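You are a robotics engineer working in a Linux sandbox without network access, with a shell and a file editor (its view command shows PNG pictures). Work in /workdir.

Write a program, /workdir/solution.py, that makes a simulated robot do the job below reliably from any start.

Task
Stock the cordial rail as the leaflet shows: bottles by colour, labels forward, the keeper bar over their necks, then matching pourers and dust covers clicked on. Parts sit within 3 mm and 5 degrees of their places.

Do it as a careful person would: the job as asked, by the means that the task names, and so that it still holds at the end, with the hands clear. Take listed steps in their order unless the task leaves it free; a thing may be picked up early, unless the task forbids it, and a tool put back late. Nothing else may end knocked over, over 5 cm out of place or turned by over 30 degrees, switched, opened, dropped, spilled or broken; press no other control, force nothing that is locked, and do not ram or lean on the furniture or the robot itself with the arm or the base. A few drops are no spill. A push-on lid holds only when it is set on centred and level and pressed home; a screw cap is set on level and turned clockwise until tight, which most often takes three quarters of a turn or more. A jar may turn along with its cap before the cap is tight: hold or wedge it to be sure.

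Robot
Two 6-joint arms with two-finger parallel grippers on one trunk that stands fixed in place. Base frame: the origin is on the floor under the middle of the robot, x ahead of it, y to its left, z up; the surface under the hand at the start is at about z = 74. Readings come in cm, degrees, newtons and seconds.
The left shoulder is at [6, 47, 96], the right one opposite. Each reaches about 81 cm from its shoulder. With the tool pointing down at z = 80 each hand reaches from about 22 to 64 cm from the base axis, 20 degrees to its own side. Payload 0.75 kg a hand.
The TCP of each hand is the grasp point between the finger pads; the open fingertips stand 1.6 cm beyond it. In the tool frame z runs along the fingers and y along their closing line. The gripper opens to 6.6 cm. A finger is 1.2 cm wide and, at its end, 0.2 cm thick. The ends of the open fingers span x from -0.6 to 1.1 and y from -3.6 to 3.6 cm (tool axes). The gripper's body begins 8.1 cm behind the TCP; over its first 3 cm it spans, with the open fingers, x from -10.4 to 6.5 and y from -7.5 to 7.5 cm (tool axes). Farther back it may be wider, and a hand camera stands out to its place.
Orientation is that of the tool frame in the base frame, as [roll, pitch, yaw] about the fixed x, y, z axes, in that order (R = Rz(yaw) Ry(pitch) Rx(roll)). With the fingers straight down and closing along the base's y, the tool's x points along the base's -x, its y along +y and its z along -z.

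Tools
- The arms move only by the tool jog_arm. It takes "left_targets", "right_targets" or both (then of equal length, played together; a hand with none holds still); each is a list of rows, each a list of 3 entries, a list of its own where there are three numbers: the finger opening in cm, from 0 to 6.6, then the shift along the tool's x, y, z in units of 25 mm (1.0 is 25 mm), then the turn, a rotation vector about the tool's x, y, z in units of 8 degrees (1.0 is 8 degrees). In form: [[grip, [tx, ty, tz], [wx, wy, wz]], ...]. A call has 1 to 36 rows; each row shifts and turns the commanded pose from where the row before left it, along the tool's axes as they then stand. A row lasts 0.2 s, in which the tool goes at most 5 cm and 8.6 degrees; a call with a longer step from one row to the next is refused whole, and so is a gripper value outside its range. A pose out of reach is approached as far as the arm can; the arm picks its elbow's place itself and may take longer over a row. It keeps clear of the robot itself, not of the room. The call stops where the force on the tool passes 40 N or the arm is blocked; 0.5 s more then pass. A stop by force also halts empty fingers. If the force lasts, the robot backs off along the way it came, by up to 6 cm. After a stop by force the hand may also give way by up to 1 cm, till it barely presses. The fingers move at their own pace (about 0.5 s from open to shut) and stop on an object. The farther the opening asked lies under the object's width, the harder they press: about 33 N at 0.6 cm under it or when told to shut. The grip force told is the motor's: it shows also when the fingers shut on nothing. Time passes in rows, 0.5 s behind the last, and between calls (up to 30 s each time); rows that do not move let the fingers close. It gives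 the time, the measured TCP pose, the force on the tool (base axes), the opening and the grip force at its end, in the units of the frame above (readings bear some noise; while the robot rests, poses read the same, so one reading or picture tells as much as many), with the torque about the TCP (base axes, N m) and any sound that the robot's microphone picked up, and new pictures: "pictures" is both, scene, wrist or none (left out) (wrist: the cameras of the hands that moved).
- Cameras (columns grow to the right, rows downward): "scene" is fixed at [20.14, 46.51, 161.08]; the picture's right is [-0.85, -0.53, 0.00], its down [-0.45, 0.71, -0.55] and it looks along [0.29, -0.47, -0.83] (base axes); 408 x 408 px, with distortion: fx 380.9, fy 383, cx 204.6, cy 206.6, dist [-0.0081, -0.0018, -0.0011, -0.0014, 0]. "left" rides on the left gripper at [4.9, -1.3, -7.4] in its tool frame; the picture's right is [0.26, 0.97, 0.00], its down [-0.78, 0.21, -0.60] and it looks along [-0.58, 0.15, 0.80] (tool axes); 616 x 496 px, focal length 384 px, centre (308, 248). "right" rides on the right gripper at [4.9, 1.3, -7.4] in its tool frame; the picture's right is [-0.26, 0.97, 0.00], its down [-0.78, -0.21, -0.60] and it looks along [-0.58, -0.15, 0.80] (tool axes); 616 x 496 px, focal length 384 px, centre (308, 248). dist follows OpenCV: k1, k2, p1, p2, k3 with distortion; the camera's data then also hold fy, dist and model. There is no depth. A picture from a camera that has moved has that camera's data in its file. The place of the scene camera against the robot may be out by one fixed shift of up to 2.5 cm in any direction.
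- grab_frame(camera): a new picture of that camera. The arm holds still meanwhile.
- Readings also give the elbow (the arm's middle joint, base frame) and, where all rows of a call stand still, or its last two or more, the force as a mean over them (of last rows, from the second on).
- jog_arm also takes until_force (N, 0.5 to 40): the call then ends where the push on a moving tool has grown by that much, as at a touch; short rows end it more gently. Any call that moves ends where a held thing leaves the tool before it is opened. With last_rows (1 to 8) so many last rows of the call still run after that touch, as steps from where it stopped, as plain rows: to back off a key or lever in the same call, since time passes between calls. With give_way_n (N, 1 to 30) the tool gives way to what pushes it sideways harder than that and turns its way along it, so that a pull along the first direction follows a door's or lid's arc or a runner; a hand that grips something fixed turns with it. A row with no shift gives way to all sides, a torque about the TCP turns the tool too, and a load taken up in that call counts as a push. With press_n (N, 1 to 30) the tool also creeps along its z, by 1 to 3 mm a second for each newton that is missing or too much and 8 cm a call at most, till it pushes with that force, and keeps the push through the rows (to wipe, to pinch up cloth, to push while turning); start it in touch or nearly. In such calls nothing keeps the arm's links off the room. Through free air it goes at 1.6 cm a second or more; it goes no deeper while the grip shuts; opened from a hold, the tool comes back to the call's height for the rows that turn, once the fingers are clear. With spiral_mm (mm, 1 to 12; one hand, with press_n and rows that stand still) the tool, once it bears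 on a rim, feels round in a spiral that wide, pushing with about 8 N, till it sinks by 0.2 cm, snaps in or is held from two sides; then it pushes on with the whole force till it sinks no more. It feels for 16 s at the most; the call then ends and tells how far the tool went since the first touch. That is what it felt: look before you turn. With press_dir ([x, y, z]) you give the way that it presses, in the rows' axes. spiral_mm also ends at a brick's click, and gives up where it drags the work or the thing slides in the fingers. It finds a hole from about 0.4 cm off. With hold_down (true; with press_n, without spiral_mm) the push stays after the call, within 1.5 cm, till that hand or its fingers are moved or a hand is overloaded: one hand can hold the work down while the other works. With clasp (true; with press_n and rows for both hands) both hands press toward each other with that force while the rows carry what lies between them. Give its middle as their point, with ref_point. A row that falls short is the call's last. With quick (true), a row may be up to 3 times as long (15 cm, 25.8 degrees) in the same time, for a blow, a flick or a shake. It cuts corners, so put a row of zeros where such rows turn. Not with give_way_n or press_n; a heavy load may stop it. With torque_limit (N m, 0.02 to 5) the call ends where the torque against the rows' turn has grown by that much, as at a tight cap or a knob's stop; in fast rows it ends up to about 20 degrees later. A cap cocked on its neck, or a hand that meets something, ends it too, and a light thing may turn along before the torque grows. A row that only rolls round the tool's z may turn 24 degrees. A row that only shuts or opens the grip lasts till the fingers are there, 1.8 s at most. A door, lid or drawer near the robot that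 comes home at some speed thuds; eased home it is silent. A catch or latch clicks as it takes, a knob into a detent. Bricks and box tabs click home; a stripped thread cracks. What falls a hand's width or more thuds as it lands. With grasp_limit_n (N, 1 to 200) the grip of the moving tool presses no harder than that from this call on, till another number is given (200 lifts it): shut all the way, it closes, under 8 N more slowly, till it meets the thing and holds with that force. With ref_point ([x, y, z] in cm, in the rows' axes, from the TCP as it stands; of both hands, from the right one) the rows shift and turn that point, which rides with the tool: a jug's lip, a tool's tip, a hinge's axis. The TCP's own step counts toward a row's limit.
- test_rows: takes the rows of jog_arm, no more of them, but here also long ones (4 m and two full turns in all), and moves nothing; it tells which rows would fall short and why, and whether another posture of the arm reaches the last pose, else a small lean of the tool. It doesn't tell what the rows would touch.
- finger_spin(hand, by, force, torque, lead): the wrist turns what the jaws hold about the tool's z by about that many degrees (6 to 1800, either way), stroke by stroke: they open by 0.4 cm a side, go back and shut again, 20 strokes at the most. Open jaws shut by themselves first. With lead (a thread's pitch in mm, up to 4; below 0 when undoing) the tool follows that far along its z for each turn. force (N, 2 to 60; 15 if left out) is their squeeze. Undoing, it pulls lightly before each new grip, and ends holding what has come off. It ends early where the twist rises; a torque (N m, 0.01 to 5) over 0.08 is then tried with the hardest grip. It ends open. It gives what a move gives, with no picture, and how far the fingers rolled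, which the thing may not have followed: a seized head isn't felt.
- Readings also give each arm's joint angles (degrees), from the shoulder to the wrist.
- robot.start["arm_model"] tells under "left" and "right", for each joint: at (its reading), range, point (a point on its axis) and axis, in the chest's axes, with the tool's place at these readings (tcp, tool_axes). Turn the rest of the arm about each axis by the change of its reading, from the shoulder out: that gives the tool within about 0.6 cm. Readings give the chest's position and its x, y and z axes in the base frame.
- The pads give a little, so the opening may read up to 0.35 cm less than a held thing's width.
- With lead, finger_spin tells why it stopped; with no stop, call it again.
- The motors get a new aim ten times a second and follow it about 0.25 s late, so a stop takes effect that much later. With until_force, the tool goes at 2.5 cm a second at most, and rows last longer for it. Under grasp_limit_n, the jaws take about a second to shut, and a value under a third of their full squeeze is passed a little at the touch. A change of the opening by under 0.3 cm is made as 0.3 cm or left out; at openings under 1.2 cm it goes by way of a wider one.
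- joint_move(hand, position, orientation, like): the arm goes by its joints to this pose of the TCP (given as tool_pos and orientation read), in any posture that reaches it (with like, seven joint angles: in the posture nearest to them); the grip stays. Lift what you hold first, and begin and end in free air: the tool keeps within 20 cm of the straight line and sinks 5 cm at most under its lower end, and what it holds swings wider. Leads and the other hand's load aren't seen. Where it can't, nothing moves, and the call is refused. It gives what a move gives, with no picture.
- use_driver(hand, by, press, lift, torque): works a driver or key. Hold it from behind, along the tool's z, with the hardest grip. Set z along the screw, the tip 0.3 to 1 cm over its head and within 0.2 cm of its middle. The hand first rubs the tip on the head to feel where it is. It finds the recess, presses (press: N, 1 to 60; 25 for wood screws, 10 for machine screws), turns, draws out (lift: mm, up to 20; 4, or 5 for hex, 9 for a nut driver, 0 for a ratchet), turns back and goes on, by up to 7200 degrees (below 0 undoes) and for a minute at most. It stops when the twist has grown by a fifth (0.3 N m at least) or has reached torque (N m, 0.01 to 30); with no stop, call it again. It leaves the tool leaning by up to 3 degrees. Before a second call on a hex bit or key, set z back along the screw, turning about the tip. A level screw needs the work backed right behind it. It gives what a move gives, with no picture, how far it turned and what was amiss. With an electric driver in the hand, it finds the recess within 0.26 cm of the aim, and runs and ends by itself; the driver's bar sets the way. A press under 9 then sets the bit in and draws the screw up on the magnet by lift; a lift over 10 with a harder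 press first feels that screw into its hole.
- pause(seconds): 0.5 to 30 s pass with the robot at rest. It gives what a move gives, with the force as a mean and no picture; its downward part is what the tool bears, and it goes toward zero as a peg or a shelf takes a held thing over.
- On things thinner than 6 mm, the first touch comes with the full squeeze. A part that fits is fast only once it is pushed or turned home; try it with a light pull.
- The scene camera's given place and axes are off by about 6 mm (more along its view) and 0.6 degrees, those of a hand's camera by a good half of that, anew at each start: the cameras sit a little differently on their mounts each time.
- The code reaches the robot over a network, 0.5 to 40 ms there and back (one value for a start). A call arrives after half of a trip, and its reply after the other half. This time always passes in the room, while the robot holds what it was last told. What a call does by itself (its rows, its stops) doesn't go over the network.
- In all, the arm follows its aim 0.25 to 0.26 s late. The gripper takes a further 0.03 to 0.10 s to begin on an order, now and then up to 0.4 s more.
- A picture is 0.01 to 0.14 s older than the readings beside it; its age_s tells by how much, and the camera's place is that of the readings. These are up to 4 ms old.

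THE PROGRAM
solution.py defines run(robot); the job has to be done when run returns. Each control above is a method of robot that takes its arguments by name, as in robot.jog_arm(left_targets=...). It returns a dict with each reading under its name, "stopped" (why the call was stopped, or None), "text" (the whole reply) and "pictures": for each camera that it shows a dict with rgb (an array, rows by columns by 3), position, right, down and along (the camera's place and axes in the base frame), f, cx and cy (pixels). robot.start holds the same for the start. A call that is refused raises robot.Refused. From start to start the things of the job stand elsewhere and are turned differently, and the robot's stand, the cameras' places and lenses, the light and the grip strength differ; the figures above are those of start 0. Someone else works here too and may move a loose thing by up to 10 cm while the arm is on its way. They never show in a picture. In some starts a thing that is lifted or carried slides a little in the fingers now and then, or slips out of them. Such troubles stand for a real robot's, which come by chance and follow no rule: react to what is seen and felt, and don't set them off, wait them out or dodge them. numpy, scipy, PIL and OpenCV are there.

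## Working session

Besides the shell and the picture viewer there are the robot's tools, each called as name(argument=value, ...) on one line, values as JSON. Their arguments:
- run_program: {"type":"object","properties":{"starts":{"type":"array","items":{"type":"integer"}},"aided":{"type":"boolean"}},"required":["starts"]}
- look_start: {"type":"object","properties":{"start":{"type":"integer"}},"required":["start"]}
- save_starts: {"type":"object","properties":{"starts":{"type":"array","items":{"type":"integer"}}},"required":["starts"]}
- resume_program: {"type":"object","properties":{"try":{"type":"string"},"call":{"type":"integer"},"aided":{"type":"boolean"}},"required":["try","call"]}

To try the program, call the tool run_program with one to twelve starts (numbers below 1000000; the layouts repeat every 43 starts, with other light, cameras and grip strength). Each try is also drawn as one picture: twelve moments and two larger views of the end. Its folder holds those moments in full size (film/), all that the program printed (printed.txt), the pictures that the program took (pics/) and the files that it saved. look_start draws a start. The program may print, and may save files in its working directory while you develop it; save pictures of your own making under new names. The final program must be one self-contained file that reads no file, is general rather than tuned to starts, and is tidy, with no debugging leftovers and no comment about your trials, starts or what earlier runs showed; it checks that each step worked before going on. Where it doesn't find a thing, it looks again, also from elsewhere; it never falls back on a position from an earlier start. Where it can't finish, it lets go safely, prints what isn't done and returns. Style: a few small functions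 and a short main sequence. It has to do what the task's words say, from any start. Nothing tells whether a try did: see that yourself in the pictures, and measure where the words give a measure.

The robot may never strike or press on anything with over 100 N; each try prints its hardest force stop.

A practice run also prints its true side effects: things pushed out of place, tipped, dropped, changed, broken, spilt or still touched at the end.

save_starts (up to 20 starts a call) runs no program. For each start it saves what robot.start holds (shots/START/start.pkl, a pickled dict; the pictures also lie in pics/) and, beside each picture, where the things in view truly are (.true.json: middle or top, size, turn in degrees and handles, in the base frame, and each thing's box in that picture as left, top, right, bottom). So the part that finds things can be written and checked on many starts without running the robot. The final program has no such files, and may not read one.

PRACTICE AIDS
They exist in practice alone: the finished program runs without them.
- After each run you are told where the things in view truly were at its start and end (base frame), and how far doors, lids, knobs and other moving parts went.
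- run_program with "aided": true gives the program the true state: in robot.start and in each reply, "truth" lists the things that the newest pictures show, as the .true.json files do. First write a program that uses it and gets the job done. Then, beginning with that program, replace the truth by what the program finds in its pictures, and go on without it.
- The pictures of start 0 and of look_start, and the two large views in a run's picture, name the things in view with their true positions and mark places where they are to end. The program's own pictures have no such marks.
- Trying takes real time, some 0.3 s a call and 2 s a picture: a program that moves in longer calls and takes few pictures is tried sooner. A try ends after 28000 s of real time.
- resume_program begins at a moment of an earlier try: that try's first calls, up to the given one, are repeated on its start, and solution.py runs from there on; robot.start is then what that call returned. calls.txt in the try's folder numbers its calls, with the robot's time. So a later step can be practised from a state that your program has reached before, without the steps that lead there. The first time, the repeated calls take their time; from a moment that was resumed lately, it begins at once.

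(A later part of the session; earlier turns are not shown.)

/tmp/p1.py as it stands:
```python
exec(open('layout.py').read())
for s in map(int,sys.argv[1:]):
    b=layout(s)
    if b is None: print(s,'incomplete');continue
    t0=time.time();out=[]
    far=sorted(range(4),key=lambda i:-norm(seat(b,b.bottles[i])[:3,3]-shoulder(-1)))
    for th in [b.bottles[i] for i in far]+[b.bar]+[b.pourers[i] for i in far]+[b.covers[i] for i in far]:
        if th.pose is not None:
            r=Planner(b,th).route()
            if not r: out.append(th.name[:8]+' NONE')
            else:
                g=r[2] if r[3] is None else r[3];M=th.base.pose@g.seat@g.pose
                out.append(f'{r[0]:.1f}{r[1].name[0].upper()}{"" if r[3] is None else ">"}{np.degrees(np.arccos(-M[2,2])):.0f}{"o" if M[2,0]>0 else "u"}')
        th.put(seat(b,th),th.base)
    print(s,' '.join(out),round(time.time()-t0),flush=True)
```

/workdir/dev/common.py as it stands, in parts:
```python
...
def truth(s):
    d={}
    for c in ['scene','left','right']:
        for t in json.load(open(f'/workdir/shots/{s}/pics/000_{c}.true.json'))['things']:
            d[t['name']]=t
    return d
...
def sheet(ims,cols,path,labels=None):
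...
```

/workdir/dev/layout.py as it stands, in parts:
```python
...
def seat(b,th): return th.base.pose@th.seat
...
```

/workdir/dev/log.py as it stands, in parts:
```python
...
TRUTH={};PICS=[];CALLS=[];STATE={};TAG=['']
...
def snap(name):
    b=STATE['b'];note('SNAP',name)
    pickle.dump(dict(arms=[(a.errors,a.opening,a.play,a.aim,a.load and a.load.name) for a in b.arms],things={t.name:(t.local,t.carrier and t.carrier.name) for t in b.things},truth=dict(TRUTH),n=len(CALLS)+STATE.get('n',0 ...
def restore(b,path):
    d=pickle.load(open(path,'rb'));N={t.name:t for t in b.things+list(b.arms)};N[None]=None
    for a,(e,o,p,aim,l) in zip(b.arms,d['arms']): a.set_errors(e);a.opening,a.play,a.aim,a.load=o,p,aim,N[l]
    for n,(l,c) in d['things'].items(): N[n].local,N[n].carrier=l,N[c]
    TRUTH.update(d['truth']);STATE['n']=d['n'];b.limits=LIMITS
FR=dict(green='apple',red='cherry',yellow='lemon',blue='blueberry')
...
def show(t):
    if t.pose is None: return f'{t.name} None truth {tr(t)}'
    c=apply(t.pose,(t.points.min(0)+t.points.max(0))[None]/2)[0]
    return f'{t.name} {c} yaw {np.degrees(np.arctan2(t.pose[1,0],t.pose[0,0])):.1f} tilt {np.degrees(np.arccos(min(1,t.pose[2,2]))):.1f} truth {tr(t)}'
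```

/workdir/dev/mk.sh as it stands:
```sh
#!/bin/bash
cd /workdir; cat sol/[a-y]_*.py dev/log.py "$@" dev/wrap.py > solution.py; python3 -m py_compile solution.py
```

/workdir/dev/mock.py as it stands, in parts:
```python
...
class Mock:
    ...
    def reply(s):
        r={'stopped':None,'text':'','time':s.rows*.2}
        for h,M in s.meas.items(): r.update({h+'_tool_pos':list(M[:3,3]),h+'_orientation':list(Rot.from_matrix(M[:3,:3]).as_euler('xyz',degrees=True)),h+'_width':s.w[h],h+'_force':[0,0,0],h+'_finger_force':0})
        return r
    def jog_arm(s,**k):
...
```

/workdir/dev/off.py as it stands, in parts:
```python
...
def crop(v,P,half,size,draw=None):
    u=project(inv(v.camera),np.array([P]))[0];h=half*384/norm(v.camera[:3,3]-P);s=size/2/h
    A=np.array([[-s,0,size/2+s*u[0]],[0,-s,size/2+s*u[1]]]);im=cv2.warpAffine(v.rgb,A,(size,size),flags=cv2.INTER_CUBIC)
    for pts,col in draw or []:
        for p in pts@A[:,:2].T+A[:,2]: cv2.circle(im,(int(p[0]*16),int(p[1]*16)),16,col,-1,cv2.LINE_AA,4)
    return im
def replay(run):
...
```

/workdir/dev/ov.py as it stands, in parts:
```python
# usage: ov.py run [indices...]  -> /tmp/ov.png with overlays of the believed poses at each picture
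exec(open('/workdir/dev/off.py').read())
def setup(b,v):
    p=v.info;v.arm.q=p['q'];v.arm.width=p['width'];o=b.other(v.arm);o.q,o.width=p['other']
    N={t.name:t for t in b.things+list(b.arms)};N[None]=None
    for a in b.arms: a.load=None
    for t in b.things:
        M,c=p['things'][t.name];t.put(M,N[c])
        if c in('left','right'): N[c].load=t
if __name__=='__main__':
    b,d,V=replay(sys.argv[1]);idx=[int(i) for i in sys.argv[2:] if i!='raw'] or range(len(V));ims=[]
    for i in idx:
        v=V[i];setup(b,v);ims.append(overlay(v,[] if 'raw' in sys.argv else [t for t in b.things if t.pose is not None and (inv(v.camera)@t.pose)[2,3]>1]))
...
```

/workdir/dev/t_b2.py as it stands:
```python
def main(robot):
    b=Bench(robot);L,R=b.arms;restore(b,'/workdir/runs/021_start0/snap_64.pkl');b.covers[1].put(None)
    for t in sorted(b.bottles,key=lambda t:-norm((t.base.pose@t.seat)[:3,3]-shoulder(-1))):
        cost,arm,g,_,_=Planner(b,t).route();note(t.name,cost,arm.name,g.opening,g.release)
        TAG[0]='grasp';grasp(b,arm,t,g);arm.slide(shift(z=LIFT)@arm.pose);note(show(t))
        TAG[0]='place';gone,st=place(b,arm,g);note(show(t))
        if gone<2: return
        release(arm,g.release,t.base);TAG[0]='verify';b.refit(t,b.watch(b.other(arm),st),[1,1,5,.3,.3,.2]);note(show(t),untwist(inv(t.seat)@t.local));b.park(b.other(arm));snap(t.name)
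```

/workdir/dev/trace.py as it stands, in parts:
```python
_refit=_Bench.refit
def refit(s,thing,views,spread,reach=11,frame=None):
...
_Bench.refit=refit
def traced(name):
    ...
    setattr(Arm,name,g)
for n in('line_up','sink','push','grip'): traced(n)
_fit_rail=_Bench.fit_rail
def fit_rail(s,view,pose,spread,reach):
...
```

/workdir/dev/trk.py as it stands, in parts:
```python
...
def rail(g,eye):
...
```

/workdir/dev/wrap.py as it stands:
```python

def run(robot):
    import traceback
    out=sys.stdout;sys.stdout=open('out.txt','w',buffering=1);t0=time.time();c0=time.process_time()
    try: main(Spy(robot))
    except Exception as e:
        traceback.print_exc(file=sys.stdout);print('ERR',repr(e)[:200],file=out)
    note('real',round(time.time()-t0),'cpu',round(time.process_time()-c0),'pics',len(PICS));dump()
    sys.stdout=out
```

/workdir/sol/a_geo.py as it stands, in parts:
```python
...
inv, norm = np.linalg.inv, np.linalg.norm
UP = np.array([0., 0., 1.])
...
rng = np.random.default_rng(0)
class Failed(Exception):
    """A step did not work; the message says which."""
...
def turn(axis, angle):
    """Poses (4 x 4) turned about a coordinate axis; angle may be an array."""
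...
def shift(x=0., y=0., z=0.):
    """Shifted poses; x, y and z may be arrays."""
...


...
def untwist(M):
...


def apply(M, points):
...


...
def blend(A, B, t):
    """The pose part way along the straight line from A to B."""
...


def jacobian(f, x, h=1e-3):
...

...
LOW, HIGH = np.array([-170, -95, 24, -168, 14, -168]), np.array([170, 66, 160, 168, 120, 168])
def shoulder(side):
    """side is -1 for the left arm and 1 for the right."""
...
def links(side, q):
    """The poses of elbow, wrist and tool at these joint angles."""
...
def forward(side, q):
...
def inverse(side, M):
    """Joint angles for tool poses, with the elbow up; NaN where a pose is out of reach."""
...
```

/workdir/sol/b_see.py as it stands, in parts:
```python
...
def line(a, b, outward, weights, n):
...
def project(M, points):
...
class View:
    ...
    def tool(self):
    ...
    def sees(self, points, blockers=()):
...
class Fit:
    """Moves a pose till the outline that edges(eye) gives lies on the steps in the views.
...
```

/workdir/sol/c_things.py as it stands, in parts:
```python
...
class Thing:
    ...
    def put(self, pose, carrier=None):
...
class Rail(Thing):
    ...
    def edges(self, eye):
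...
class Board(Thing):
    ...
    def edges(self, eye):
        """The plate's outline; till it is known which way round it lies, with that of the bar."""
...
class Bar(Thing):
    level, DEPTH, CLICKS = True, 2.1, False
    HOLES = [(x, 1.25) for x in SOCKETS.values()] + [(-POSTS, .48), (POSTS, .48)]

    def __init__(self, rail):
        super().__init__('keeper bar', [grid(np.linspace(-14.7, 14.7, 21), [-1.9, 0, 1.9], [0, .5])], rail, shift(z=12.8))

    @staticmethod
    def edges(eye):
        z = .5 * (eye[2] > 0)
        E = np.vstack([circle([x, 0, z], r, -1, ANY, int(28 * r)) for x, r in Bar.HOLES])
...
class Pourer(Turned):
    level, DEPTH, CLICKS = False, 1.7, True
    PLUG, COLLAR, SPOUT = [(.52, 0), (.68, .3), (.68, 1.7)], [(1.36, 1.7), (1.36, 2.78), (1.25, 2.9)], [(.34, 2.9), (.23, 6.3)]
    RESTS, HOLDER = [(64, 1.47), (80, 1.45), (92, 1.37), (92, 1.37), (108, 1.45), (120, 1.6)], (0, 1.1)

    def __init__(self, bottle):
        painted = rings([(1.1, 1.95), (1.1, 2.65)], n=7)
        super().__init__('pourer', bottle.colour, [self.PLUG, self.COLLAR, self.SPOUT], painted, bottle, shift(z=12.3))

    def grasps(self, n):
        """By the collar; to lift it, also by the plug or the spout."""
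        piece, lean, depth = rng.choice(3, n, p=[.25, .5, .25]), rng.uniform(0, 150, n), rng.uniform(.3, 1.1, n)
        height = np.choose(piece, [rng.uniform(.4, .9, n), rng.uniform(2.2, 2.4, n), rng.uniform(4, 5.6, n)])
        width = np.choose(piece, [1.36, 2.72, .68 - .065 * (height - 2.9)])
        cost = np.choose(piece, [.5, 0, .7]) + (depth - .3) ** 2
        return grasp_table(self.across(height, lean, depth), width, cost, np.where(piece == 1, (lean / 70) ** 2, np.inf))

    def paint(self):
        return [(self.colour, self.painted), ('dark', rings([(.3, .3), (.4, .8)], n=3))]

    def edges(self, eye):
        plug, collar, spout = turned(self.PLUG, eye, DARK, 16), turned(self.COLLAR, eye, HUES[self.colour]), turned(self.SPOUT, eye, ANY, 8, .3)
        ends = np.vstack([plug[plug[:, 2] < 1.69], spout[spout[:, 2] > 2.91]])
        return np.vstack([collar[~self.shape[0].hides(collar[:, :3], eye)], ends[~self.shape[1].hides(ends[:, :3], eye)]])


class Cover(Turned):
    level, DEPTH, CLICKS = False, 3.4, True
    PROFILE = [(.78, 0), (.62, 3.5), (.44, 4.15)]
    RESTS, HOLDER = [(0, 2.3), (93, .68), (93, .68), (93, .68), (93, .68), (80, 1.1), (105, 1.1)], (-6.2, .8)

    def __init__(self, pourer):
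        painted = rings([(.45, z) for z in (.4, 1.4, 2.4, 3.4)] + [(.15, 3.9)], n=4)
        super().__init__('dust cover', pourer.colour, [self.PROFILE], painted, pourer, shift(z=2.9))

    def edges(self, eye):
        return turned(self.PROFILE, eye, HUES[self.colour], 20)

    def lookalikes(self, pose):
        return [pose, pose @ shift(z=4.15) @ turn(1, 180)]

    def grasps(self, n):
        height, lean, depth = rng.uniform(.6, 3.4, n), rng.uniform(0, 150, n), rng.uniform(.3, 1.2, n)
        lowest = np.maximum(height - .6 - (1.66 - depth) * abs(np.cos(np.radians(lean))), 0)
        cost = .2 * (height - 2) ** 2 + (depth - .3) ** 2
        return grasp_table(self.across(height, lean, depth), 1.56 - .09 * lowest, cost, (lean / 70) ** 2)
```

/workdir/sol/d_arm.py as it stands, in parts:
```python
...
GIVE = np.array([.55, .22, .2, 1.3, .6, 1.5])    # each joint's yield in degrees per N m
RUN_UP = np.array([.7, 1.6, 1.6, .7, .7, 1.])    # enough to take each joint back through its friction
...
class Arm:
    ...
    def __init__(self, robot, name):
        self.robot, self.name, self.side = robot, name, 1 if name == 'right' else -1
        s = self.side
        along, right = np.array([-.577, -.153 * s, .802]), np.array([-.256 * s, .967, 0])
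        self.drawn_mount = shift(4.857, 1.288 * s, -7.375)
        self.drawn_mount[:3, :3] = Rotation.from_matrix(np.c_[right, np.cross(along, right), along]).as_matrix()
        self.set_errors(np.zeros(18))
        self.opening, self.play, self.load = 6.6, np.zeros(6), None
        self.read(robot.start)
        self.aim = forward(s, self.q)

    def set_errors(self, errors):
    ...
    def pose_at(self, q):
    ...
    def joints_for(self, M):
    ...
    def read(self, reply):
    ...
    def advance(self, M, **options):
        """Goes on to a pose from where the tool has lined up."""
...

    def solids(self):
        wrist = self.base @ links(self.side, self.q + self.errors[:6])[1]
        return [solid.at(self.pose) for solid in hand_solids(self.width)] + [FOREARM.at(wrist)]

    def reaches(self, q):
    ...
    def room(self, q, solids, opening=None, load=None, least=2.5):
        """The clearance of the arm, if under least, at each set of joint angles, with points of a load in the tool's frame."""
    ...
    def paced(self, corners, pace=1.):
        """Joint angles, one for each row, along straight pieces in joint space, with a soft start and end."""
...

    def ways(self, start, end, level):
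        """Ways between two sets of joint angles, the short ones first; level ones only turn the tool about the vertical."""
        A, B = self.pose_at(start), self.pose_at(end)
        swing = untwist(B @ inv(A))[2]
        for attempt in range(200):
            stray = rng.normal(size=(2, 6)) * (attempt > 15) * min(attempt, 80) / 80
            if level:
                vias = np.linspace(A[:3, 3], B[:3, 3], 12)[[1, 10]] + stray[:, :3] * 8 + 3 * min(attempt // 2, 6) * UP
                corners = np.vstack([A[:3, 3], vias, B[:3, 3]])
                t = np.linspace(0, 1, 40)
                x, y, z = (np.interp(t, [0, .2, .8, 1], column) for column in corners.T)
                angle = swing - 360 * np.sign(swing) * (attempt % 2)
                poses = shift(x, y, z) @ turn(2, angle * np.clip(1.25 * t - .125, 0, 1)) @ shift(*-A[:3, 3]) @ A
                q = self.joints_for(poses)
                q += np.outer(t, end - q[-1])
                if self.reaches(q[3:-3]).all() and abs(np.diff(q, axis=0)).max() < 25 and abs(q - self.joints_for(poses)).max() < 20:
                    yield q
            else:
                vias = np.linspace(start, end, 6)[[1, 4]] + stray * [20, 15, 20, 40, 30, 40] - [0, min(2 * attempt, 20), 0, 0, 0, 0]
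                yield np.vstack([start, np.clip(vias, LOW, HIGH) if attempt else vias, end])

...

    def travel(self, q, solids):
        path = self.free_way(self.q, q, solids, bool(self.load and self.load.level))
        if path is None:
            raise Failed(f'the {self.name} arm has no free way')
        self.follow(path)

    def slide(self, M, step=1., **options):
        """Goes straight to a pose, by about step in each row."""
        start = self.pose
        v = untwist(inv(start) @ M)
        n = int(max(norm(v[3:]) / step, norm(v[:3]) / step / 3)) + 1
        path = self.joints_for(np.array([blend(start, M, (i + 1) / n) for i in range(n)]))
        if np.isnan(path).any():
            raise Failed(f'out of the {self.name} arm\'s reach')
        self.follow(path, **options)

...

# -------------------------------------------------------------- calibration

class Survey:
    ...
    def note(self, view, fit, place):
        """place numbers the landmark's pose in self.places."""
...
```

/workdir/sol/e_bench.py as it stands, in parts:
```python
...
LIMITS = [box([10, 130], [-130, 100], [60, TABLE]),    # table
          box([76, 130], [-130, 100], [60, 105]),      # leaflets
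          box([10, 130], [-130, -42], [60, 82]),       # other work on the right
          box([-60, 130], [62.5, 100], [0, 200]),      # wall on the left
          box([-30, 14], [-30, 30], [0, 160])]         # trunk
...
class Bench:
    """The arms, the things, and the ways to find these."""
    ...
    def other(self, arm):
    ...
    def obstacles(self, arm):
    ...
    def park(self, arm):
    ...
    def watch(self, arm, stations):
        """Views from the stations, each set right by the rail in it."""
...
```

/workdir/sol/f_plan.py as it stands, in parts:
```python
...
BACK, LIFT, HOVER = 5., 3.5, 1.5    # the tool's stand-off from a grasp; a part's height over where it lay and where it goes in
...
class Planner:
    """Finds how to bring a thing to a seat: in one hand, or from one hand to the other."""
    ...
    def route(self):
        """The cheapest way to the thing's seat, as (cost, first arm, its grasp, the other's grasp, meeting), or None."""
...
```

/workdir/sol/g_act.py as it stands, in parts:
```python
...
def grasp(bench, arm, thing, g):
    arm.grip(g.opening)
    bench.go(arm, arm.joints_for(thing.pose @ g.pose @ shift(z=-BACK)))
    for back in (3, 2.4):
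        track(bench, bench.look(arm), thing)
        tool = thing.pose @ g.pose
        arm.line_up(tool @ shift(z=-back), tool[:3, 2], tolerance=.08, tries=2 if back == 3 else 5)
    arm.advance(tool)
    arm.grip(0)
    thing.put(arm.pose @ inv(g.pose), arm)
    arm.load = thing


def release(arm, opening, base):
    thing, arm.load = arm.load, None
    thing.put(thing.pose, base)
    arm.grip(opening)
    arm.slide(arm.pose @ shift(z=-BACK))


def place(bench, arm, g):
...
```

```bash
cd /workdir; python3 - <<'E'
p='sol/d_arm.py';s=open(p).read()
i=s.index('    def lag');j=s.index('    def solids')
s=s[:i]+'''    def yielding(self, q, point):
        """How far the joints give for each newton that pushes up at a point that rides on the tool."""
        return GIVE * np.degrees(jacobian(lambda q: self.pose_at(q)[2:3] @ np.r_[point, 1], q)[1][0]) / 100

    def lag(self, q):
        """How far the joints' aims must lie beyond q for gravity, and how much farther for friction."""
        r = norm((links(self.side, q)[1][:3, 3] - shoulder(self.side))[:2])
        load = self.load.WEIGHT * self.yielding(q, self.load.local[:3, 3]) if self.load else 0
        return np.array([0, -.025 * r, -.48, 0, -.15, 0]) + load, np.array([.2, .012 * r, .35, .1, .12, .22])

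    def send(self, aims, **options):
        """Runs the rows that lead through these joint aims."""
        rows = []
        for M in forward(self.side, np.array(aims)):
            v = untwist(inv(self.aim) @ M)
            n = int(max(norm(v[:3]) / 8.4, norm(v[3:]) / 4.8)) + 1
            for pose in [blend(self.aim, M, (i + 1) / n) for i in range(n)]:
                v, self.aim = untwist(inv(self.aim) @ pose), pose
                rows.append([float(self.opening), list(v[3:] / 2.5), list(v[:3] / 8)])
        for i in range(0, len(rows), 36):
            self.read(self.robot.jog_arm(**{self.name + '_targets': rows[i:i + 36]}, **options))
            stop = self.reply['stopped'] or next((key for key in self.reply if 'out of reach' in key), None)
            if stop:
                self.rest(np.zeros(6))
                raise Failed(f'the {self.name} arm stopped: {stop}')

    def rest(self, play):
        """Takes the arm to be at its goal, with its joints leaning against their friction in the directions play."""
        sag, self.band = self.lag(self.q)
        self.goal, self.play, self.trim = self.pose, play, np.zeros(6)
        self.aim = forward(self.side, self.q + sag + play * self.band)

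    def follow(self, path):
        """Goes through the joint angles of path, a row for each."""
        aims, play = [], self.play
        for a, b in zip([self.q] + list(path), path):
            play = np.where(abs(b - a) > .01, np.sign(b - a), play)
            sag, band = self.lag(b)
            aims.append(b + sag + play * band)
        self.send(aims + aims[-1:])
        self.rest(play)

    def reach(self, poses):
        q = self.joints_for(poses)
        if np.isnan(q).any():
            raise Failed(f'out of the {self.name} arm\\'s reach')
        return q

    def aim_for(self, q):
        return q + self.lag(q)[0] + self.trim + self.play * self.band

    def line_up(self, M, way, point=(0, 0, 0), tolerance=.06, tries=6):
        """Comes to the pose M along a way, anew till a point that rides on the tool lies on its line.

        This learns the joints' sag and friction, and leaves them leaning as they will when the tool goes on.
        """
        q, before = self.reach(np.array([M, shift(*-.8 * way) @ M]))
        self.goal, self.play = M, np.where(q > before, 1, -1)
        run = q - before + self.play * RUN_UP
        for attempt in range(tries):
            aim = self.aim_for(q)
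            self.send([aim - run] * 2)
            back = aim - run - self.q
            self.send(aim - np.outer([.5, .2, 0], run))
            band = (self.band + np.clip((aim - self.q - back) * self.play / 2, .05, 1.1)) / 2
            self.trim, self.band = self.trim + self.play * (self.band - band), band
            error = ((M - self.pose) @ np.r_[point, 1])[:3]
            if norm(error - .7 * (error @ way) * way) < tolerance * (1 + attempt / 4):
                return
            self.trim += (q - self.q) * (1 if attempt < 2 else .6)

    def slide(self, M, step=.7, steer=0.):
        """Goes straight on to a pose, by about step in each row; steer of its miss is made up for from then on."""
        v = untwist(inv(self.goal) @ M)
        n = int(max(norm(v[3:]), norm(v[:3]) / 3) / step) + 1
        path = self.reach(np.array([blend(self.goal, M, i / n) for i in range(n + 1)]))
        aims, self.goal = [], M
        for a, b in zip(path, path[1:]):
            self.play = np.where(abs(b - a) > .03 * abs(b - a).max(), np.sign(b - a), self.play)
            aims.append(self.aim_for(b))
        self.send(aims)
        self.trim += steer * np.clip(path[-1] - self.q, -.5, .5)

    def relax(self):
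        """Stops pushing."""
        self.goal, self.play = self.pose, np.zeros(6)
        self.send([self.aim_for(self.q)])

    def sink(self, depth):
        """Goes on straight down by depth, or till it bears on something; gives how far it went."""
        top, free = self.goal[2, 3], self.force[2]
        while self.force[2] - free < 4.5 and top - self.goal[2, 3] < depth:
            self.slide(shift(z=-.2 if top - self.goal[2, 3] < 1 else -.3) @ self.goal)
        return top - self.pose[2, 3]

    def push(self, force, point):
        """Pushes straight down with a point that rides on the tool, from where the arm now is."""
        self.send([self.aim_for(self.q) - force * self.yielding(self.q, point)] * 2)

    def grip(self, opening):
        self.opening = opening
        self.send([inverse(self.side, self.aim)] * 3)

'''+s[j:]
i=s.index('    def slide(self, M, step=1.');j=s.index('# -------------------------------------------------------------- calibration')
s=s[:i].rstrip()+'\n\n\n'+s[j:]
s=s.replace('''        self.opening, self.play, self.load = 6.6, np.zeros(6), None
        self.read(robot.start)
        self.aim = forward(s, self.q)
''','''        self.opening, self.load = 6.6, None
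        self.read(robot.start)
        self.rest(np.zeros(6))
''')
open(p,'w').write(s)
p='sol/c_things.py';s=open(p).read()
s=s.replace("level, DEPTH, CLICKS = True, 2.1, False\n    HOLES","level, DEPTH, WEIGHT, CLICKS = True, 2.1, 1., False\n    HOLES")
s=s.replace("level, DEPTH, CLICKS = True, 2.1, False\n    spread","level, DEPTH, WEIGHT, CLICKS = True, 2.1, 3., False\n    spread")
s=s.replace("level, DEPTH, CLICKS = False, 1.7, True","level, DEPTH, WEIGHT, CLICKS = False, 1.7, .1, True").replace("level, DEPTH, CLICKS = False, 3.4, True","level, DEPTH, WEIGHT, CLICKS = False, 3.4, 0., True")
open(p,'w').write(s)
p='sol/g_act.py';s=open(p).read()
s=s.replace("arm.advance(tool)","arm.slide(tool)")
s=s.replace('''def release(arm, opening, base):
    thing, arm.load = arm.load, None
    thing.put(thing.pose, base)
''','''def lift(arm, height):
    start = arm.goal = arm.pose
    for z in (.3, .7, 1.2, 2, height):
        arm.slide(shift(z=z) @ start, steer=.7)


def release(arm, opening, base):
    thing, arm.load = arm.load, None
    thing.put(thing.pose, base)
    arm.relax()
''')
s=s.replace("arm.slide(arm.pose @ shift(z=-BACK))","for back in (.7, 1.5, BACK - 2.2):\n        arm.slide(arm.goal @ shift(z=-back), steer=.7)")
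open(p,'w').write(s)
p='dev/log.py';s=open(p).read()
s=s.replace("a.opening,a.play,a.aim,a.load=o,p,aim,N[l]","a.opening,a.load=o,N[l]").replace("    TRUTH.update(d['truth'])","    for a,x in zip(b.arms,d['arms']): a.rest(x[2])\n    TRUTH.update(d['truth'])")
open(p,'w').write(s)
E
sed -i "s/arm.slide(shift(z=LIFT)@arm.pose)/lift(arm,LIFT)/" dev/t_b2.py; sed -i "s/for n in('line_up'/for n in('line_up','slide'/" dev/trace.py
cd dev; cat >> ov.py <<'E'
def final(run):
    b,d,V=replay(run);N={t.name:t for t in b.things+list(b.arms)};N[None]=None;b.limits=LIMITS
    for a in b.arms: a.read(d['calls'][-1][2]);a.opening=a.width
    for t in b.things:
        M,c=d['things'][t.name];t.put(M,N[c])
        if c in('left','right'): N[c].load=t
    return b,d,V
E
python3 - <<'E'
s=open('ov.py').read();i=s.index('if __name__');j=s.index('def final');open('ov.py','w').write(s[:i]+s[j:]+s[i:j])
E
cat > /tmp/t4.py <<'E'
exec(open('ov.py').read().split("if __name__")[0])
b,d,V=final('026_start0');L=b.left;t=L.load;S=b.obstacles(L)
end=L.joints_for(shift(z=t.DEPTH+HOVER)@t.base.pose@t.seat@inv(t.local));print(L.q,end,L.room(np.array([L.q,end]),S))
for k,c in enumerate(L.ways(L.q,end,True)):
    if k<8: print(L.room(L.paced(c),S))
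print(k)
E
python3 /tmp/t4.py
```

```text
[ 1.55 26.19 83.26 13.   78.57 66.41] [  43.84   38.89   59.28   -9.5    71.76 -136.39] [2.5  1.36]
[ 2.46  2.1   1.82  1.58  1.32  0.81 -0.09 -0.8  -1.44 -1.54 -1.96 -2.08 -1.48 -1.02 -0.19  0.36  1.44  2.14  2.5   2.5   2.5   2.5   2.5   2.5   2.26  1.35  1.35  1.37  1.2   0.8   0.79  0.68  0.74
  0.88  1.09  1.36]
[ 2.5   2.15  1.87  1.64  1.39  0.94  0.07 -0.68 -1.27 -1.58 -2.02 -2.02 -1.41 -1.05 -0.2   0.33  1.41  2.12  2.5   2.5   2.5   2.5   2.5   2.5   2.5   2.5   2.3   1.67  1.23  0.82  0.86  0.69  0.78
  0.92  1.15  1.36]
[ 2.5   2.28  1.98  1.74  1.54  1.26  0.47 -0.41 -0.79 -1.58 -1.81 -1.52 -1.65 -1.34 -0.51  0.09  0.88  1.83  2.5   2.5   2.5   2.5   2.5   2.5   2.5   2.5   2.5   2.01  1.55  1.24  0.81  0.99  0.76
  0.86  1.01  1.25  1.36]
[ 2.5   2.4   2.08  1.83  1.9   1.95  1.75  1.08  0.65 -0.02 -0.08 -0.22 -0.28  0.01  0.36  1.19  1.64  2.48  2.5   2.5   2.5   2.5   2.5   2.5   2.5   2.5   2.5   2.5   2.5   2.5   2.39  2.05  1.46
  1.07  0.94  1.1   1.29  1.36]
[2.5  2.5  2.2  2.38 2.5  2.5  2.36 1.5  0.93 0.94 0.97 1.   1.04 1.09 1.16 1.23 1.73 2.5  2.5  2.5  2.5  2.5  2.5  2.5  2.5  2.5  2.5  2.5  2.5  2.5  2.33 2.37 2.16 1.94 1.37 1.19 1.31 1.36]
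[2.5  2.01 1.61 1.27 1.16 1.25 1.02 1.08 0.85 0.53 0.37 0.12 0.14 0.13 0.36 0.62 1.03 1.38 2.02 2.5  2.5  2.5  2.5  2.5  2.5  2.5  2.5  2.5  2.5  2.5  2.5  2.5  2.5  2.5  2.45 1.36 0.88 1.21 1.36]
[2.5  2.45 2.   1.93 2.01 2.35 2.34 2.5  2.5  2.5  2.38 2.5  2.5  2.5  2.5  2.5  2.5  2.5  2.5  2.5  2.5  2.5  2.5  2.5  2.47 2.07 1.68 1.3  0.92 0.54 0.13 0.3  0.91 1.5  1.96 2.16 1.73 1.36]
[ 2.5  -0.26 -1.48 -1.31  1.89  2.5   2.5   2.5   2.5   2.5   2.5   2.5   2.5   2.5   2.5   2.5   2.5   2.5   2.5   2.5   2.5   2.5   2.5   2.5   2.46  2.37  2.5   2.5   2.5   2.5   2.44  2.32  2.21
  2.08  2.42  2.5   2.5   2.5   2.5   1.76  1.36]
13
```

```bash
cd /workdir; python3 - <<'E'
p='sol/d_arm.py';s=open(p).read()
i=s.index('    def ways');j=s.index('    def travel')
s=s[:i]+'''    def ways(self, start, end, level, n=700):
        """Random ways between two sets of joint angles, the short ones first; level ones only turn the tool about the vertical."""
        hats = np.array([np.interp(np.arange(31), [0, 5, 15, 25, 30], row) for row in np.eye(5)]).T
        t, size = (hats @ [0, .03, .5, .97, 1])[:, None], np.linspace(0, 1, n)[:, None, None]
        stray, rise = hats[:, 1:4] @ rng.normal(size=(n, 3, 6)) * size, hats[:, 1:4] @ rng.random((n, 3, 1)) * size ** .5
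        if level:
            A, B = self.pose_at(start), self.pose_at(end)
            swing = untwist(B @ inv(A))[2]
            swing = swing - 360 * np.sign(swing) * rng.integers(2, size=(n, 1))
            x, y, z = np.moveaxis(A[:3, 3] + t * (B - A)[:3, 3] + stray[..., :3] * [8, 8, 2] + 20 * rise * UP, -1, 0)
            exact = self.joints_for(shift(x, y, z) @ turn(2, swing * t.T + 25 * stray[..., 3]) @ shift(*-A[:3, 3]) @ A)
            q = exact + t * (end - exact[:, -1:])
            q = q[(abs(q - exact).max((1, 2)) < 20) & (abs(np.diff(q, axis=1)).max((1, 2)) < 30)]
        else:
            q = start + t * (end - start) + stray * [20, 15, 20, 40, 30, 40] - rise * [0, 35, 0, 0, 0, 0]
        slack = np.maximum(np.maximum(LOW - [start, end], [start, end] - HIGH).max(0), 0) + 1
        q = q[((q > LOW - slack) & (q < HIGH + slack)).all((1, 2))]
        return q[np.argsort(norm(np.diff(q, axis=1) * [2, 2, 2, 1, 1, 1], axis=2).sum(1))]

    def free_way(self, start, end, solids, level=False, margin=1.5, **held):
        """The rows of a short way that keeps clear of the solids, by less than margin only near its ends; or None."""
        ends, tips = self.room(np.array([start, end]), solids, **held) - .2, self.pose_at(np.array([start, end]))[:, :3, 3]

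        def clear(q):
            apart = norm(self.pose_at(q)[:, None, :3, 3] - tips, axis=2)
            return self.room(q, solids, **held) >= np.minimum(margin, (ends + .1 * margin * apart).min(1))
        ways = self.ways(start, end, level)
        for batch in np.split(ways, [1, 10, 50, 150, 350]):
            for corners in batch[clear(batch.reshape(-1, 6)).reshape(-1, 31).all(1)][:8] if len(batch) else []:
                path = self.paced(corners)
                if clear(np.vstack([path, (path[1:] + path[:-1]) / 2])).all():
                    return path

'''+s[j:]
s=s.replace('''        path = self.free_way(self.q, q, solids, bool(self.load and self.load.level))
        if path is None:
            raise Failed(f'the {self.name} arm has no free way')
        self.follow(path)
''','''        for margin in (2, 1.5, 1.2, .8) if self.reaches(q) else []:
            path = self.free_way(self.q, q, solids, bool(self.load and self.load.level), margin)
            if path is not None:
                return self.follow(path)
        raise Failed(f'the {self.name} arm has no free way')
''')
open(p,'w').write(s)
E
cd dev; cat > /tmp/t4.py <<'E'
exec(open('ov.py').read().split("if __name__")[0])
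import time
b,d,V=final('026_start0');L=b.left;t=L.load;S=b.obstacles(L)
end=L.joints_for(shift(z=t.DEPTH+HOVER)@t.base.pose@t.seat@inv(t.local));print(len(L.ways(L.q,end,True)),len(L.ways(L.q,end,False)))
for m in(2,2,1.5,1.5,1.2):
    t0=time.time();p=L.free_way(L.q,end,S,True,m);print(m,time.time()-t0,None if p is None else (len(p),L.room(p,S).min()))
E
python3 /tmp/t4.py; python3 /tmp/p1.py 0
```

```text
202 628
2 0.09160947799682617 None
2 0.08202719688415527 None
1.5 0.08440256118774414 None
1.5 0.0699167251586914 (36, np.float64(1.3633651733398435))
1.2 0.06980299949645996 (39, np.float64(1.3633651733398435))
0 0.6L19u 0.5L13u 0.3L9u 0.3L6o 8.9R>90u 5.7R>86o 5.7R>81o 5.2R>81o 5.0R26u 14.2R>103o 6.1R88o 10.0R>21u 9.5R>15u 21
```

```bash
cd /workdir; sed -i 's/if self.reaches(q) else \[\]:/if np.isfinite(q).all() else []:/' sol/d_arm.py
cat > dev/t_b2.py <<'E'
def main(robot):
    b=Bench(robot);L,R=b.arms;restore(b,'/workdir/runs/026_start0/snap_110.pkl');b.covers[1].put(None)
    for t in sorted(b.bottles,key=lambda t:-norm((t.base.pose@t.seat)[:3,3]-shoulder(-1)))+[]:
        if t.carrier: continue
        cost,arm,g,_,_=Planner(b,t).route();note(t.name,cost,arm.name,g.opening,g.release)
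        TAG[0]='grasp';grasp(b,arm,t,g);lift(arm,LIFT);note(show(t))
        TAG[0]='place';gone,st=place(b,arm,g);note(show(t))
        if gone<2: return
        release(arm,g.release,t.base);TAG[0]='verify';b.refit(t,b.watch(b.other(arm),st),[1,1,5,.3,.3,.2]);note(show(t),untwist(inv(t.seat)@t.local));b.park(b.other(arm));snap(t.name)
E
dev/mk.sh dev/trace.py dev/t_b2.py
```

```text
(no output)
```

resume_program(try="026_start0", call=110, aided=true)

```text
start 0: the program ran to its end; ended at 478 s after 172 calls; force stops 0; side effects: none; picture: runs/027_start0/film.png
truly, at the start (base frame, cm): cordial rail middle [46.6, 8.4, 81.1], turned 27.0 degrees; keeper bar middle [44.9, -12.8, 76.2], turned -5.0 degrees; apple cordial bottle middle [41.6, 39.7, 81.8], turned -82.0 degrees; cherry cordial bottle middle [51.7, 32.7, 81.8], turned -82.0 degrees; lemon cordial bottle middle [50.5, 41.0, 81.8], turned -82.0 degrees; blueberry cordial bottle middle [42.8, 31.4, 81.8], turned -82.0 degrees; green pourer middle [47.3, -19.5, 78.3], turned -95.0 degrees; green dust cover middle [38.5, -23.8, 75.5], turned 140.0 degrees; red pourer middle [35.3, -18.4, 78.3], turned -95.0 degrees; red dust cover middle [65.9, -24.7, 74.7], turned 26.0 degrees; yellow pourer middle [53.2, -20.1, 78.3], turned -95.0 degrees; yellow dust cover middle [43.6, -25.0, 75.5], turned -2.0 degrees; blue pourer middle [41.3, -19.0, 78.3], turned -95.0 degrees; blue dust cover middle [46.7, -25.7, 76.9], turned -95.0 degrees; pourer board middle [44.3, -19.2, 75.4], turned -95.0 degrees; bottle board middle [46.6, 36.2, 74.6], turned -82.0 degrees
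truly, at the end (base frame, cm): cordial rail middle [46.6, 8.4, 81.1], turned 27.0 degrees; keeper bar middle [44.9, -12.8, 76.2], turned -5.0 degrees; apple cordial bottle middle [38.3, 4.2, 81.8], turned 33.0 degrees; cherry cordial bottle middle [43.8, 6.8, 81.8], turned 28.0 degrees; lemon cordial bottle middle [49.3, 9.7, 81.8], turned 29.0 degrees; blueberry cordial bottle middle [54.9, 12.5, 81.8], turned 28.0 degrees; green pourer middle [47.3, -19.5, 78.3], turned -95.0 degrees; green dust cover middle [38.5, -23.8, 75.5], turned 140.0 degrees; red pourer middle [35.3, -18.4, 78.3], turned -95.0 degrees; red dust cover middle [65.9, -24.7, 74.7], turned 26.0 degrees; yellow pourer middle [53.2, -20.1, 78.3], turned -95.0 degrees; yellow dust cover middle [43.6, -25.0, 75.5], turned -2.0 degrees; blue pourer middle [41.3, -19.0, 78.3], turned -95.0 degrees; blue dust cover middle [46.7, -25.7, 76.9], turned -95.0 degrees; pourer board middle [44.3, -19.2, 75.4], turned -95.0 degrees; bottle board middle [46.6, 36.2, 74.6], turned -82.0 degrees
```

```bash
cd /workdir; cut -c1-150 runs/027_start0/out.txt | head -52;  cut -c1-150 runs/027_start0/out.txt | tail -n +53 | grep -v "slide\|grip\|anchor"
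```

```text
[110] yellow bottle 0.49605466588354663 left 3.6 3.6
[111] left grip calls 1 moved [-0.01 -0.01  0.03] F [ 5.11 -3.32 -1.15] w 3.57 None
[113] refit yellow bottle True 98 0.96 turn [ 0.17 -0.04  0.  ] move [0.01 0.07 0.  ]
[117] left line_up calls 4 moved [-0.66 -0.35 -1.99] F [ 2.2 -0.2  2.5] w 3.57 None
[118] refit yellow bottle True 96 0.96 turn [ 0.07 -0.02  0.  ] move [-0.03  0.01  0.  ]
[120] left line_up calls 2 moved [-0.17 -0.16 -0.6 ] F [1.7 0.6 2.2] w 3.57 None
[121] left slide calls 1 moved [-0.38 -0.3  -2.32] F [0.9 0.4 3.2] w 3.57 None
[122] left grip calls 1 moved [-0.01 -0.12 -0.08] F [0.15 0.65 4.04] w 2.05 None
[123] left slide calls 1 moved [-0.03 -0.    0.14] F [ 5.1  0.6 -6.5] w 2.05 None
[124] left slide calls 1 moved [-0.25 -0.06  0.27] F [-0.1 -0.1 -7.9] w 2.05 None
[125] left slide calls 1 moved [ 0.2  -0.04  0.79] F [ 4.2 -0.9 -7. ] w 2.05 None
[126] left slide calls 1 moved [ 0.05 -0.1   0.73] F [ 0.3 -0.4 -7.6] w 2.05 None
[127] left slide calls 1 moved [-0.07  0.15  1.54] F [-0.7 -1.5 -7.9] w 2.05 None
[127] yellow bottle [50.73 40.76 85.27] yaw -82.4 tilt 0.5 truth ([50.4, 40.9, 85.3], -82.0, 1)
[132] anchor 121 0.82 [-0.33 -0.01  0.28 -0.02  0.09 -0.01] cam [35.2  -8.3  94.91]
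[132] anchor 225 0.7 [-0.29 -0.07  0.07 -0.05 -0.05  0.05] cam [59.4  -9.2  91.83]
[132] refit yellow bottle True 222 0.78 turn [ 0.55  0.25 -1.1 ] move [0.26 0.02 0.1 ]
[136] left line_up calls 4 moved [ 0.23  0.09 -0.62] F [ 1.1 -0.1 -0.3] w 2.05 None
[140] anchor 215 0.69 [-0.2  -0.05  0.03 -0.04 -0.04  0.05] cam [59.49 -9.22 91.98]
[140] anchor 103 0.8 [-0.15  0.02  0.21 -0.03  0.08  0.05] cam [35.02 -8.23 94.7 ]
[140] refit yellow bottle True 212 0.72 turn [-0.21  0.28 -0.08] move [-0.31  0.08 -0.16]
[144] left line_up calls 4 moved [ 0.17 -0.08 -0.62] F [ 2.4 -1.6 -0.2] w 2.05 None
[145] left slide calls 1 moved [-0.03  0.03 -0.24] F [ 2.6 -1.   0.1] w 2.05 None
[146] left slide calls 1 moved [ 0.04 -0.05 -0.06] F [0.2 0.9 0.1] w 2.05 None
[147] left slide calls 1 moved [ 0.01 -0.01 -0.13] F [ 1.4 -1.3  0.1] w 2.05 None
[148] left slide calls 1 moved [-0.01 -0.01 -0.12] F [ 1.3 -1.  -0.5] w 2.05 None
[149] left slide calls 1 moved [ 0.01  0.   -0.09] F [ 0.5 -0.7  3. ] w 2.05 None
[150] left slide calls 1 moved [-0.01  0.01 -0.45] F [ 1.8 -0.4  0.2] w 2.05 None
[151] left slide calls 1 moved [-0.03 -0.01 -0.31] F [ 2.  -0.8 -0.2] w 2.05 None
[152] left slide calls 1 moved [ 0.    0.03 -0.29] F [ 1.7 -0.3 -1.3] w 2.05 None
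[153] left slide calls 1 moved [ 0.01 -0.03 -0.27] F [ 1.4  0.  -0.3] w 2.05 None
[154] left slide calls 1 moved [-0.05  0.02 -0.28] F [ 1.1  0.4 -0.6] w 2.05 None
[155] left slide calls 1 moved [ 0.04 -0.04 -0.33] F [ 2.1 -0.2 -0.5] w 2.05 None
[156] left slide calls 1 moved [ 0.03 -0.04 -0.06] F [ 3.6 -2.7  3.2] w 2.05 None
[157] left slide calls 1 moved [ 0.07 -0.06  0.03] F [ 4.3 -3.2  8.8] w 2.05 None
[157] left sink calls 13 moved [ 0.09 -0.14 -2.6 ] F [ 4.3 -3.2  8.8] w 2.05 2.67
[157] yellow bottle [49.79  9.44 81.73] yaw 27.2 tilt 0.7 truth ([49.4, 9.7, 81.8], 29.0, 0)
[159] left grip calls 1 moved [-0.03  0.02  0.01] F [-1.22  0.63 -1.68] w 3.57 None
[160] left slide calls 1 moved [-0.2   0.2   0.56] F [ 6.6 -5.7 -2.6] w 3.57 None
[161] left slide calls 1 moved [-0.2  -0.05  1.81] F [-0.3 -0.6 -4.6] w 3.57 None
[162] left slide calls 1 moved [-0.64  0.36  2.54] F [ 0.2  0.8 -4.2] w 3.57 None
[166] anchor 170 0.7 [-0.41 -0.03  0.31 -0.    0.14 -0.01] cam [34.91 -8.17 95.02]
[166] anchor 268 0.54 [-0.33  0.07  0.09 -0.12 -0.12  0.08] cam [59.53 -9.05 92.67]
[166] refit yellow bottle True 260 0.7 turn [ 0.73  0.69 -0.48] move [-0.15  0.05  0.14]
[166] yellow bottle [49.73  9.41 81.87] yaw 26.7 tilt 0.3 truth ([49.3, 9.7, 81.8], 29.0, 0) [ 0.25  0.08 -0.44 -0.03 -0.21 -0.03]
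[167] SNAP yellow bottle
[167] red bottle 0.3636276884528256 left 3.6 3.6
[168] left grip calls 1 moved [ 0.06 -0.16  0.53] F [ 2.59 -2.28 -1.69] w 3.57 None
[170] refit red bottle True 66 0.94 turn [-0.13 -0.01  0.  ] move [-0.01 -0.06  0.07]
[174] left line_up calls 4 moved [-0.23 -0.11 -1.75] F [1.  0.  1.7] w 3.57 None
[175] refit red bottle True 104 0.81 turn [ 0.34 -0.14  0.  ] move [ 0.03  0.1  -0.05]
[177] left line_up calls 2 moved [-0.1  -0.14 -0.57] F [1.3 0.1 2.4] w 3.57 None
[184] red bottle [51.97 32.4  85.37] yaw -83.7 tilt 0.1 truth ([51.7, 32.6, 85.3], -83.0, 1)
[190] refit red bottle True 202 0.75 turn [ 0.77  0.51 -1.66] move [0.11 0.14 0.02]
[194] left line_up calls 4 moved [-0.1   0.18 -0.83] F [ 3.2 -2.2 -1.1] w 1.98 None
[198] refit red bottle True 229 0.8 turn [ 0.1   0.17 -0.01] move [-0.18  0.12 -0.07]
[204] left line_up calls 6 moved [ 0.12 -0.22 -0.13] F [-0.4  2.  -2.3] w 1.98 None
[216] left sink calls 12 moved [ 0.04 -0.07 -2.82] F [ 1.3 -0.4  4.6] w 1.98 2.64
[216] red bottle [44.17  6.73 81.76] yaw 27.1 tilt 0.3 truth ([43.8, 6.8, 81.8], 28.0, 0)
[225] refit red bottle True 253 0.71 turn [ 0.63 -0.06 -0.76] move [0.   0.05 0.02]
[225] red bottle [44.16  6.7  81.79] yaw 26.4 tilt 0.9 truth ([43.8, 6.8, 81.8], 28.0, 0) [ 0.62 -0.62 -0.81  0.08 -0.03 -0.11]
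[226] SNAP red bottle
[226] green bottle 0.267383545694182 left 3.6 3.6
[229] refit green bottle True 112 0.99 turn [-0.12 -0.09  0.  ] move [ 0.03 -0.02  0.05]
[233] left line_up calls 4 moved [-0.53 -0.04 -1.96] F [1.4 0.2 3.1] w 3.57 None
[234] refit green bottle True 109 0.98 turn [ 0.12 -0.05  0.  ] move [ 0.02  0.05 -0.02]
[236] left line_up calls 2 moved [-0.07 -0.06 -0.56] F [1.3 0.2 2.5] w 3.57 None
[243] green bottle [41.86 39.55 85.4 ] yaw -83.2 tilt 0.3 truth ([41.5, 39.7, 85.3], -82.0, 1)
[248] refit green bottle True 175 0.68 turn [0.59 0.69 2.08] move [ 0.03 -0.13  0.13]
[252] left line_up calls 4 moved [-0.2   0.09 -0.83] F [ 2.4 -3.1 -1. ] w 2.01 None
[256] refit green bottle True 176 0.66 turn [ 0.68  1.16 -1.13] move [-0.2   0.29 -0.07]
[260] left line_up calls 4 moved [ 0.01 -0.22 -0.29] F [ 1.  -0.6 -0.5] w 2.01 None
[272] left sink calls 12 moved [ 0.13 -0.09 -2.47] F [ 0.6 -0.2  4.9] w 2.01 2.47
[272] green bottle [38.83  3.83 81.94] yaw 26.9 tilt 0.8 truth ([38.3, 4.1, 81.8], 33.0, 1)
[281] refit green bottle True 182 0.55 turn [0.91 0.06 3.57] move [-0.16  0.31 -0.08]
[281] green bottle [38.67  4.02 81.86] yaw 30.4 tilt 1.0 truth ([38.3, 4.2, 81.8], 33.0, 0) [ 0.24 -0.95  3.26  0.21  0.05 -0.04]
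[282] SNAP green bottle
[282] real 289 cpu 8 pics 24
```

```bash
cd /workdir/dev; cat > /tmp/t5.py <<'E'
exec(open('ov.py').read().split("if __name__")[0])
FR=dict(green='apple',red='cherry',yellow='lemon',blue='blueberry')
b,d,V=replay('027_start0');ims=[];lab=[]
for i,v in enumerate(V):
    if v.tag=='grasp': continue
    setup(b,v);t=b.bottles[2-i//8];v.fix=b.rail.pose@inv(b.fit_rail(v,b.rail.pose,[.5,.5,1,.4,.4,.3],16).pose)
    f=Fit([v],t.edges,t.pose,[1,1,10,.3,.3,.2],16,b.solids(t));T=v.truth[FR[t.colour]+' cordial bottle']
    eye=(inv(f.pose)@v.camera)[:3,3]
    print(i,t.colour,v.tag,f.count,round(f.share,2),'yaw',untwist(inv(b.rail.pose)@f.pose)[2].round(1),'truth',T['yaw']-27,T['tilt'],'eye bearing',np.degrees(np.arctan2(eye[0],-eye[1])).round())
    if i%8 in(4,5):
        E=t.edges(eye);E=E[v.sees(apply(f.pose,E[:,:3]),b.solids(t))]
        ims.append(crop(v,apply(f.pose,np.array([[0,0,5.]]))[0],5.5,400,[(project(inv(v.camera)@f.pose,E[:,:3]),(255,0,255))]));lab.append(i)
sheet(ims,3,'/tmp/ov.png',lab)
E
python3 /tmp/t5.py
```

```text
2 yellow place 100 0.98 yaw -2.1 truth 0.0 0 eye bearing -64.0
3 yellow place 161 0.89 yaw 0.2 truth 0.0 0 eye bearing 1.0
4 yellow place 151 0.79 yaw 0.8 truth 2.0 1 eye bearing 0.0
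5 yellow place 101 0.99 yaw -0.4 truth 2.0 1 eye bearing -65.0
6 yellow verify 126 0.77 yaw -0.4 truth 2.0 0 eye bearing -67.0
7 yellow verify 151 0.72 yaw 0.3 truth 2.0 0 eye bearing 1.0
10 red place 89 0.84 yaw -1.6 truth 1.0 1 eye bearing -57.0
11 red place 151 0.81 yaw 3.9 truth 1.0 1 eye bearing -0.0
12 red place 158 0.87 yaw 2.9 truth 3.0 1 eye bearing 1.0
13 red place 101 0.97 yaw -0.2 truth 2.0 0 eye bearing -57.0
14 red verify 119 0.71 yaw -1.3 truth 1.0 0 eye bearing -57.0
15 red verify 139 0.66 yaw 1.7 truth 1.0 0 eye bearing 2.0
18 green place 71 0.97 yaw 2.6 truth 6.0 0 eye bearing -64.0
19 green place 137 0.75 yaw 9.6 truth 6.0 0 eye bearing 8.0
20 green place 158 0.83 yaw 7.7 truth 4.0 1 eye bearing 11.0
21 green place 66 0.9 yaw 1.0 truth 4.0 1 eye bearing -62.0
22 green verify 101 0.71 yaw 2.9 truth 6.0 0 eye bearing -64.0
23 green verify 129 0.69 yaw 10.0 truth 6.0 0 eye bearing 8.0
```

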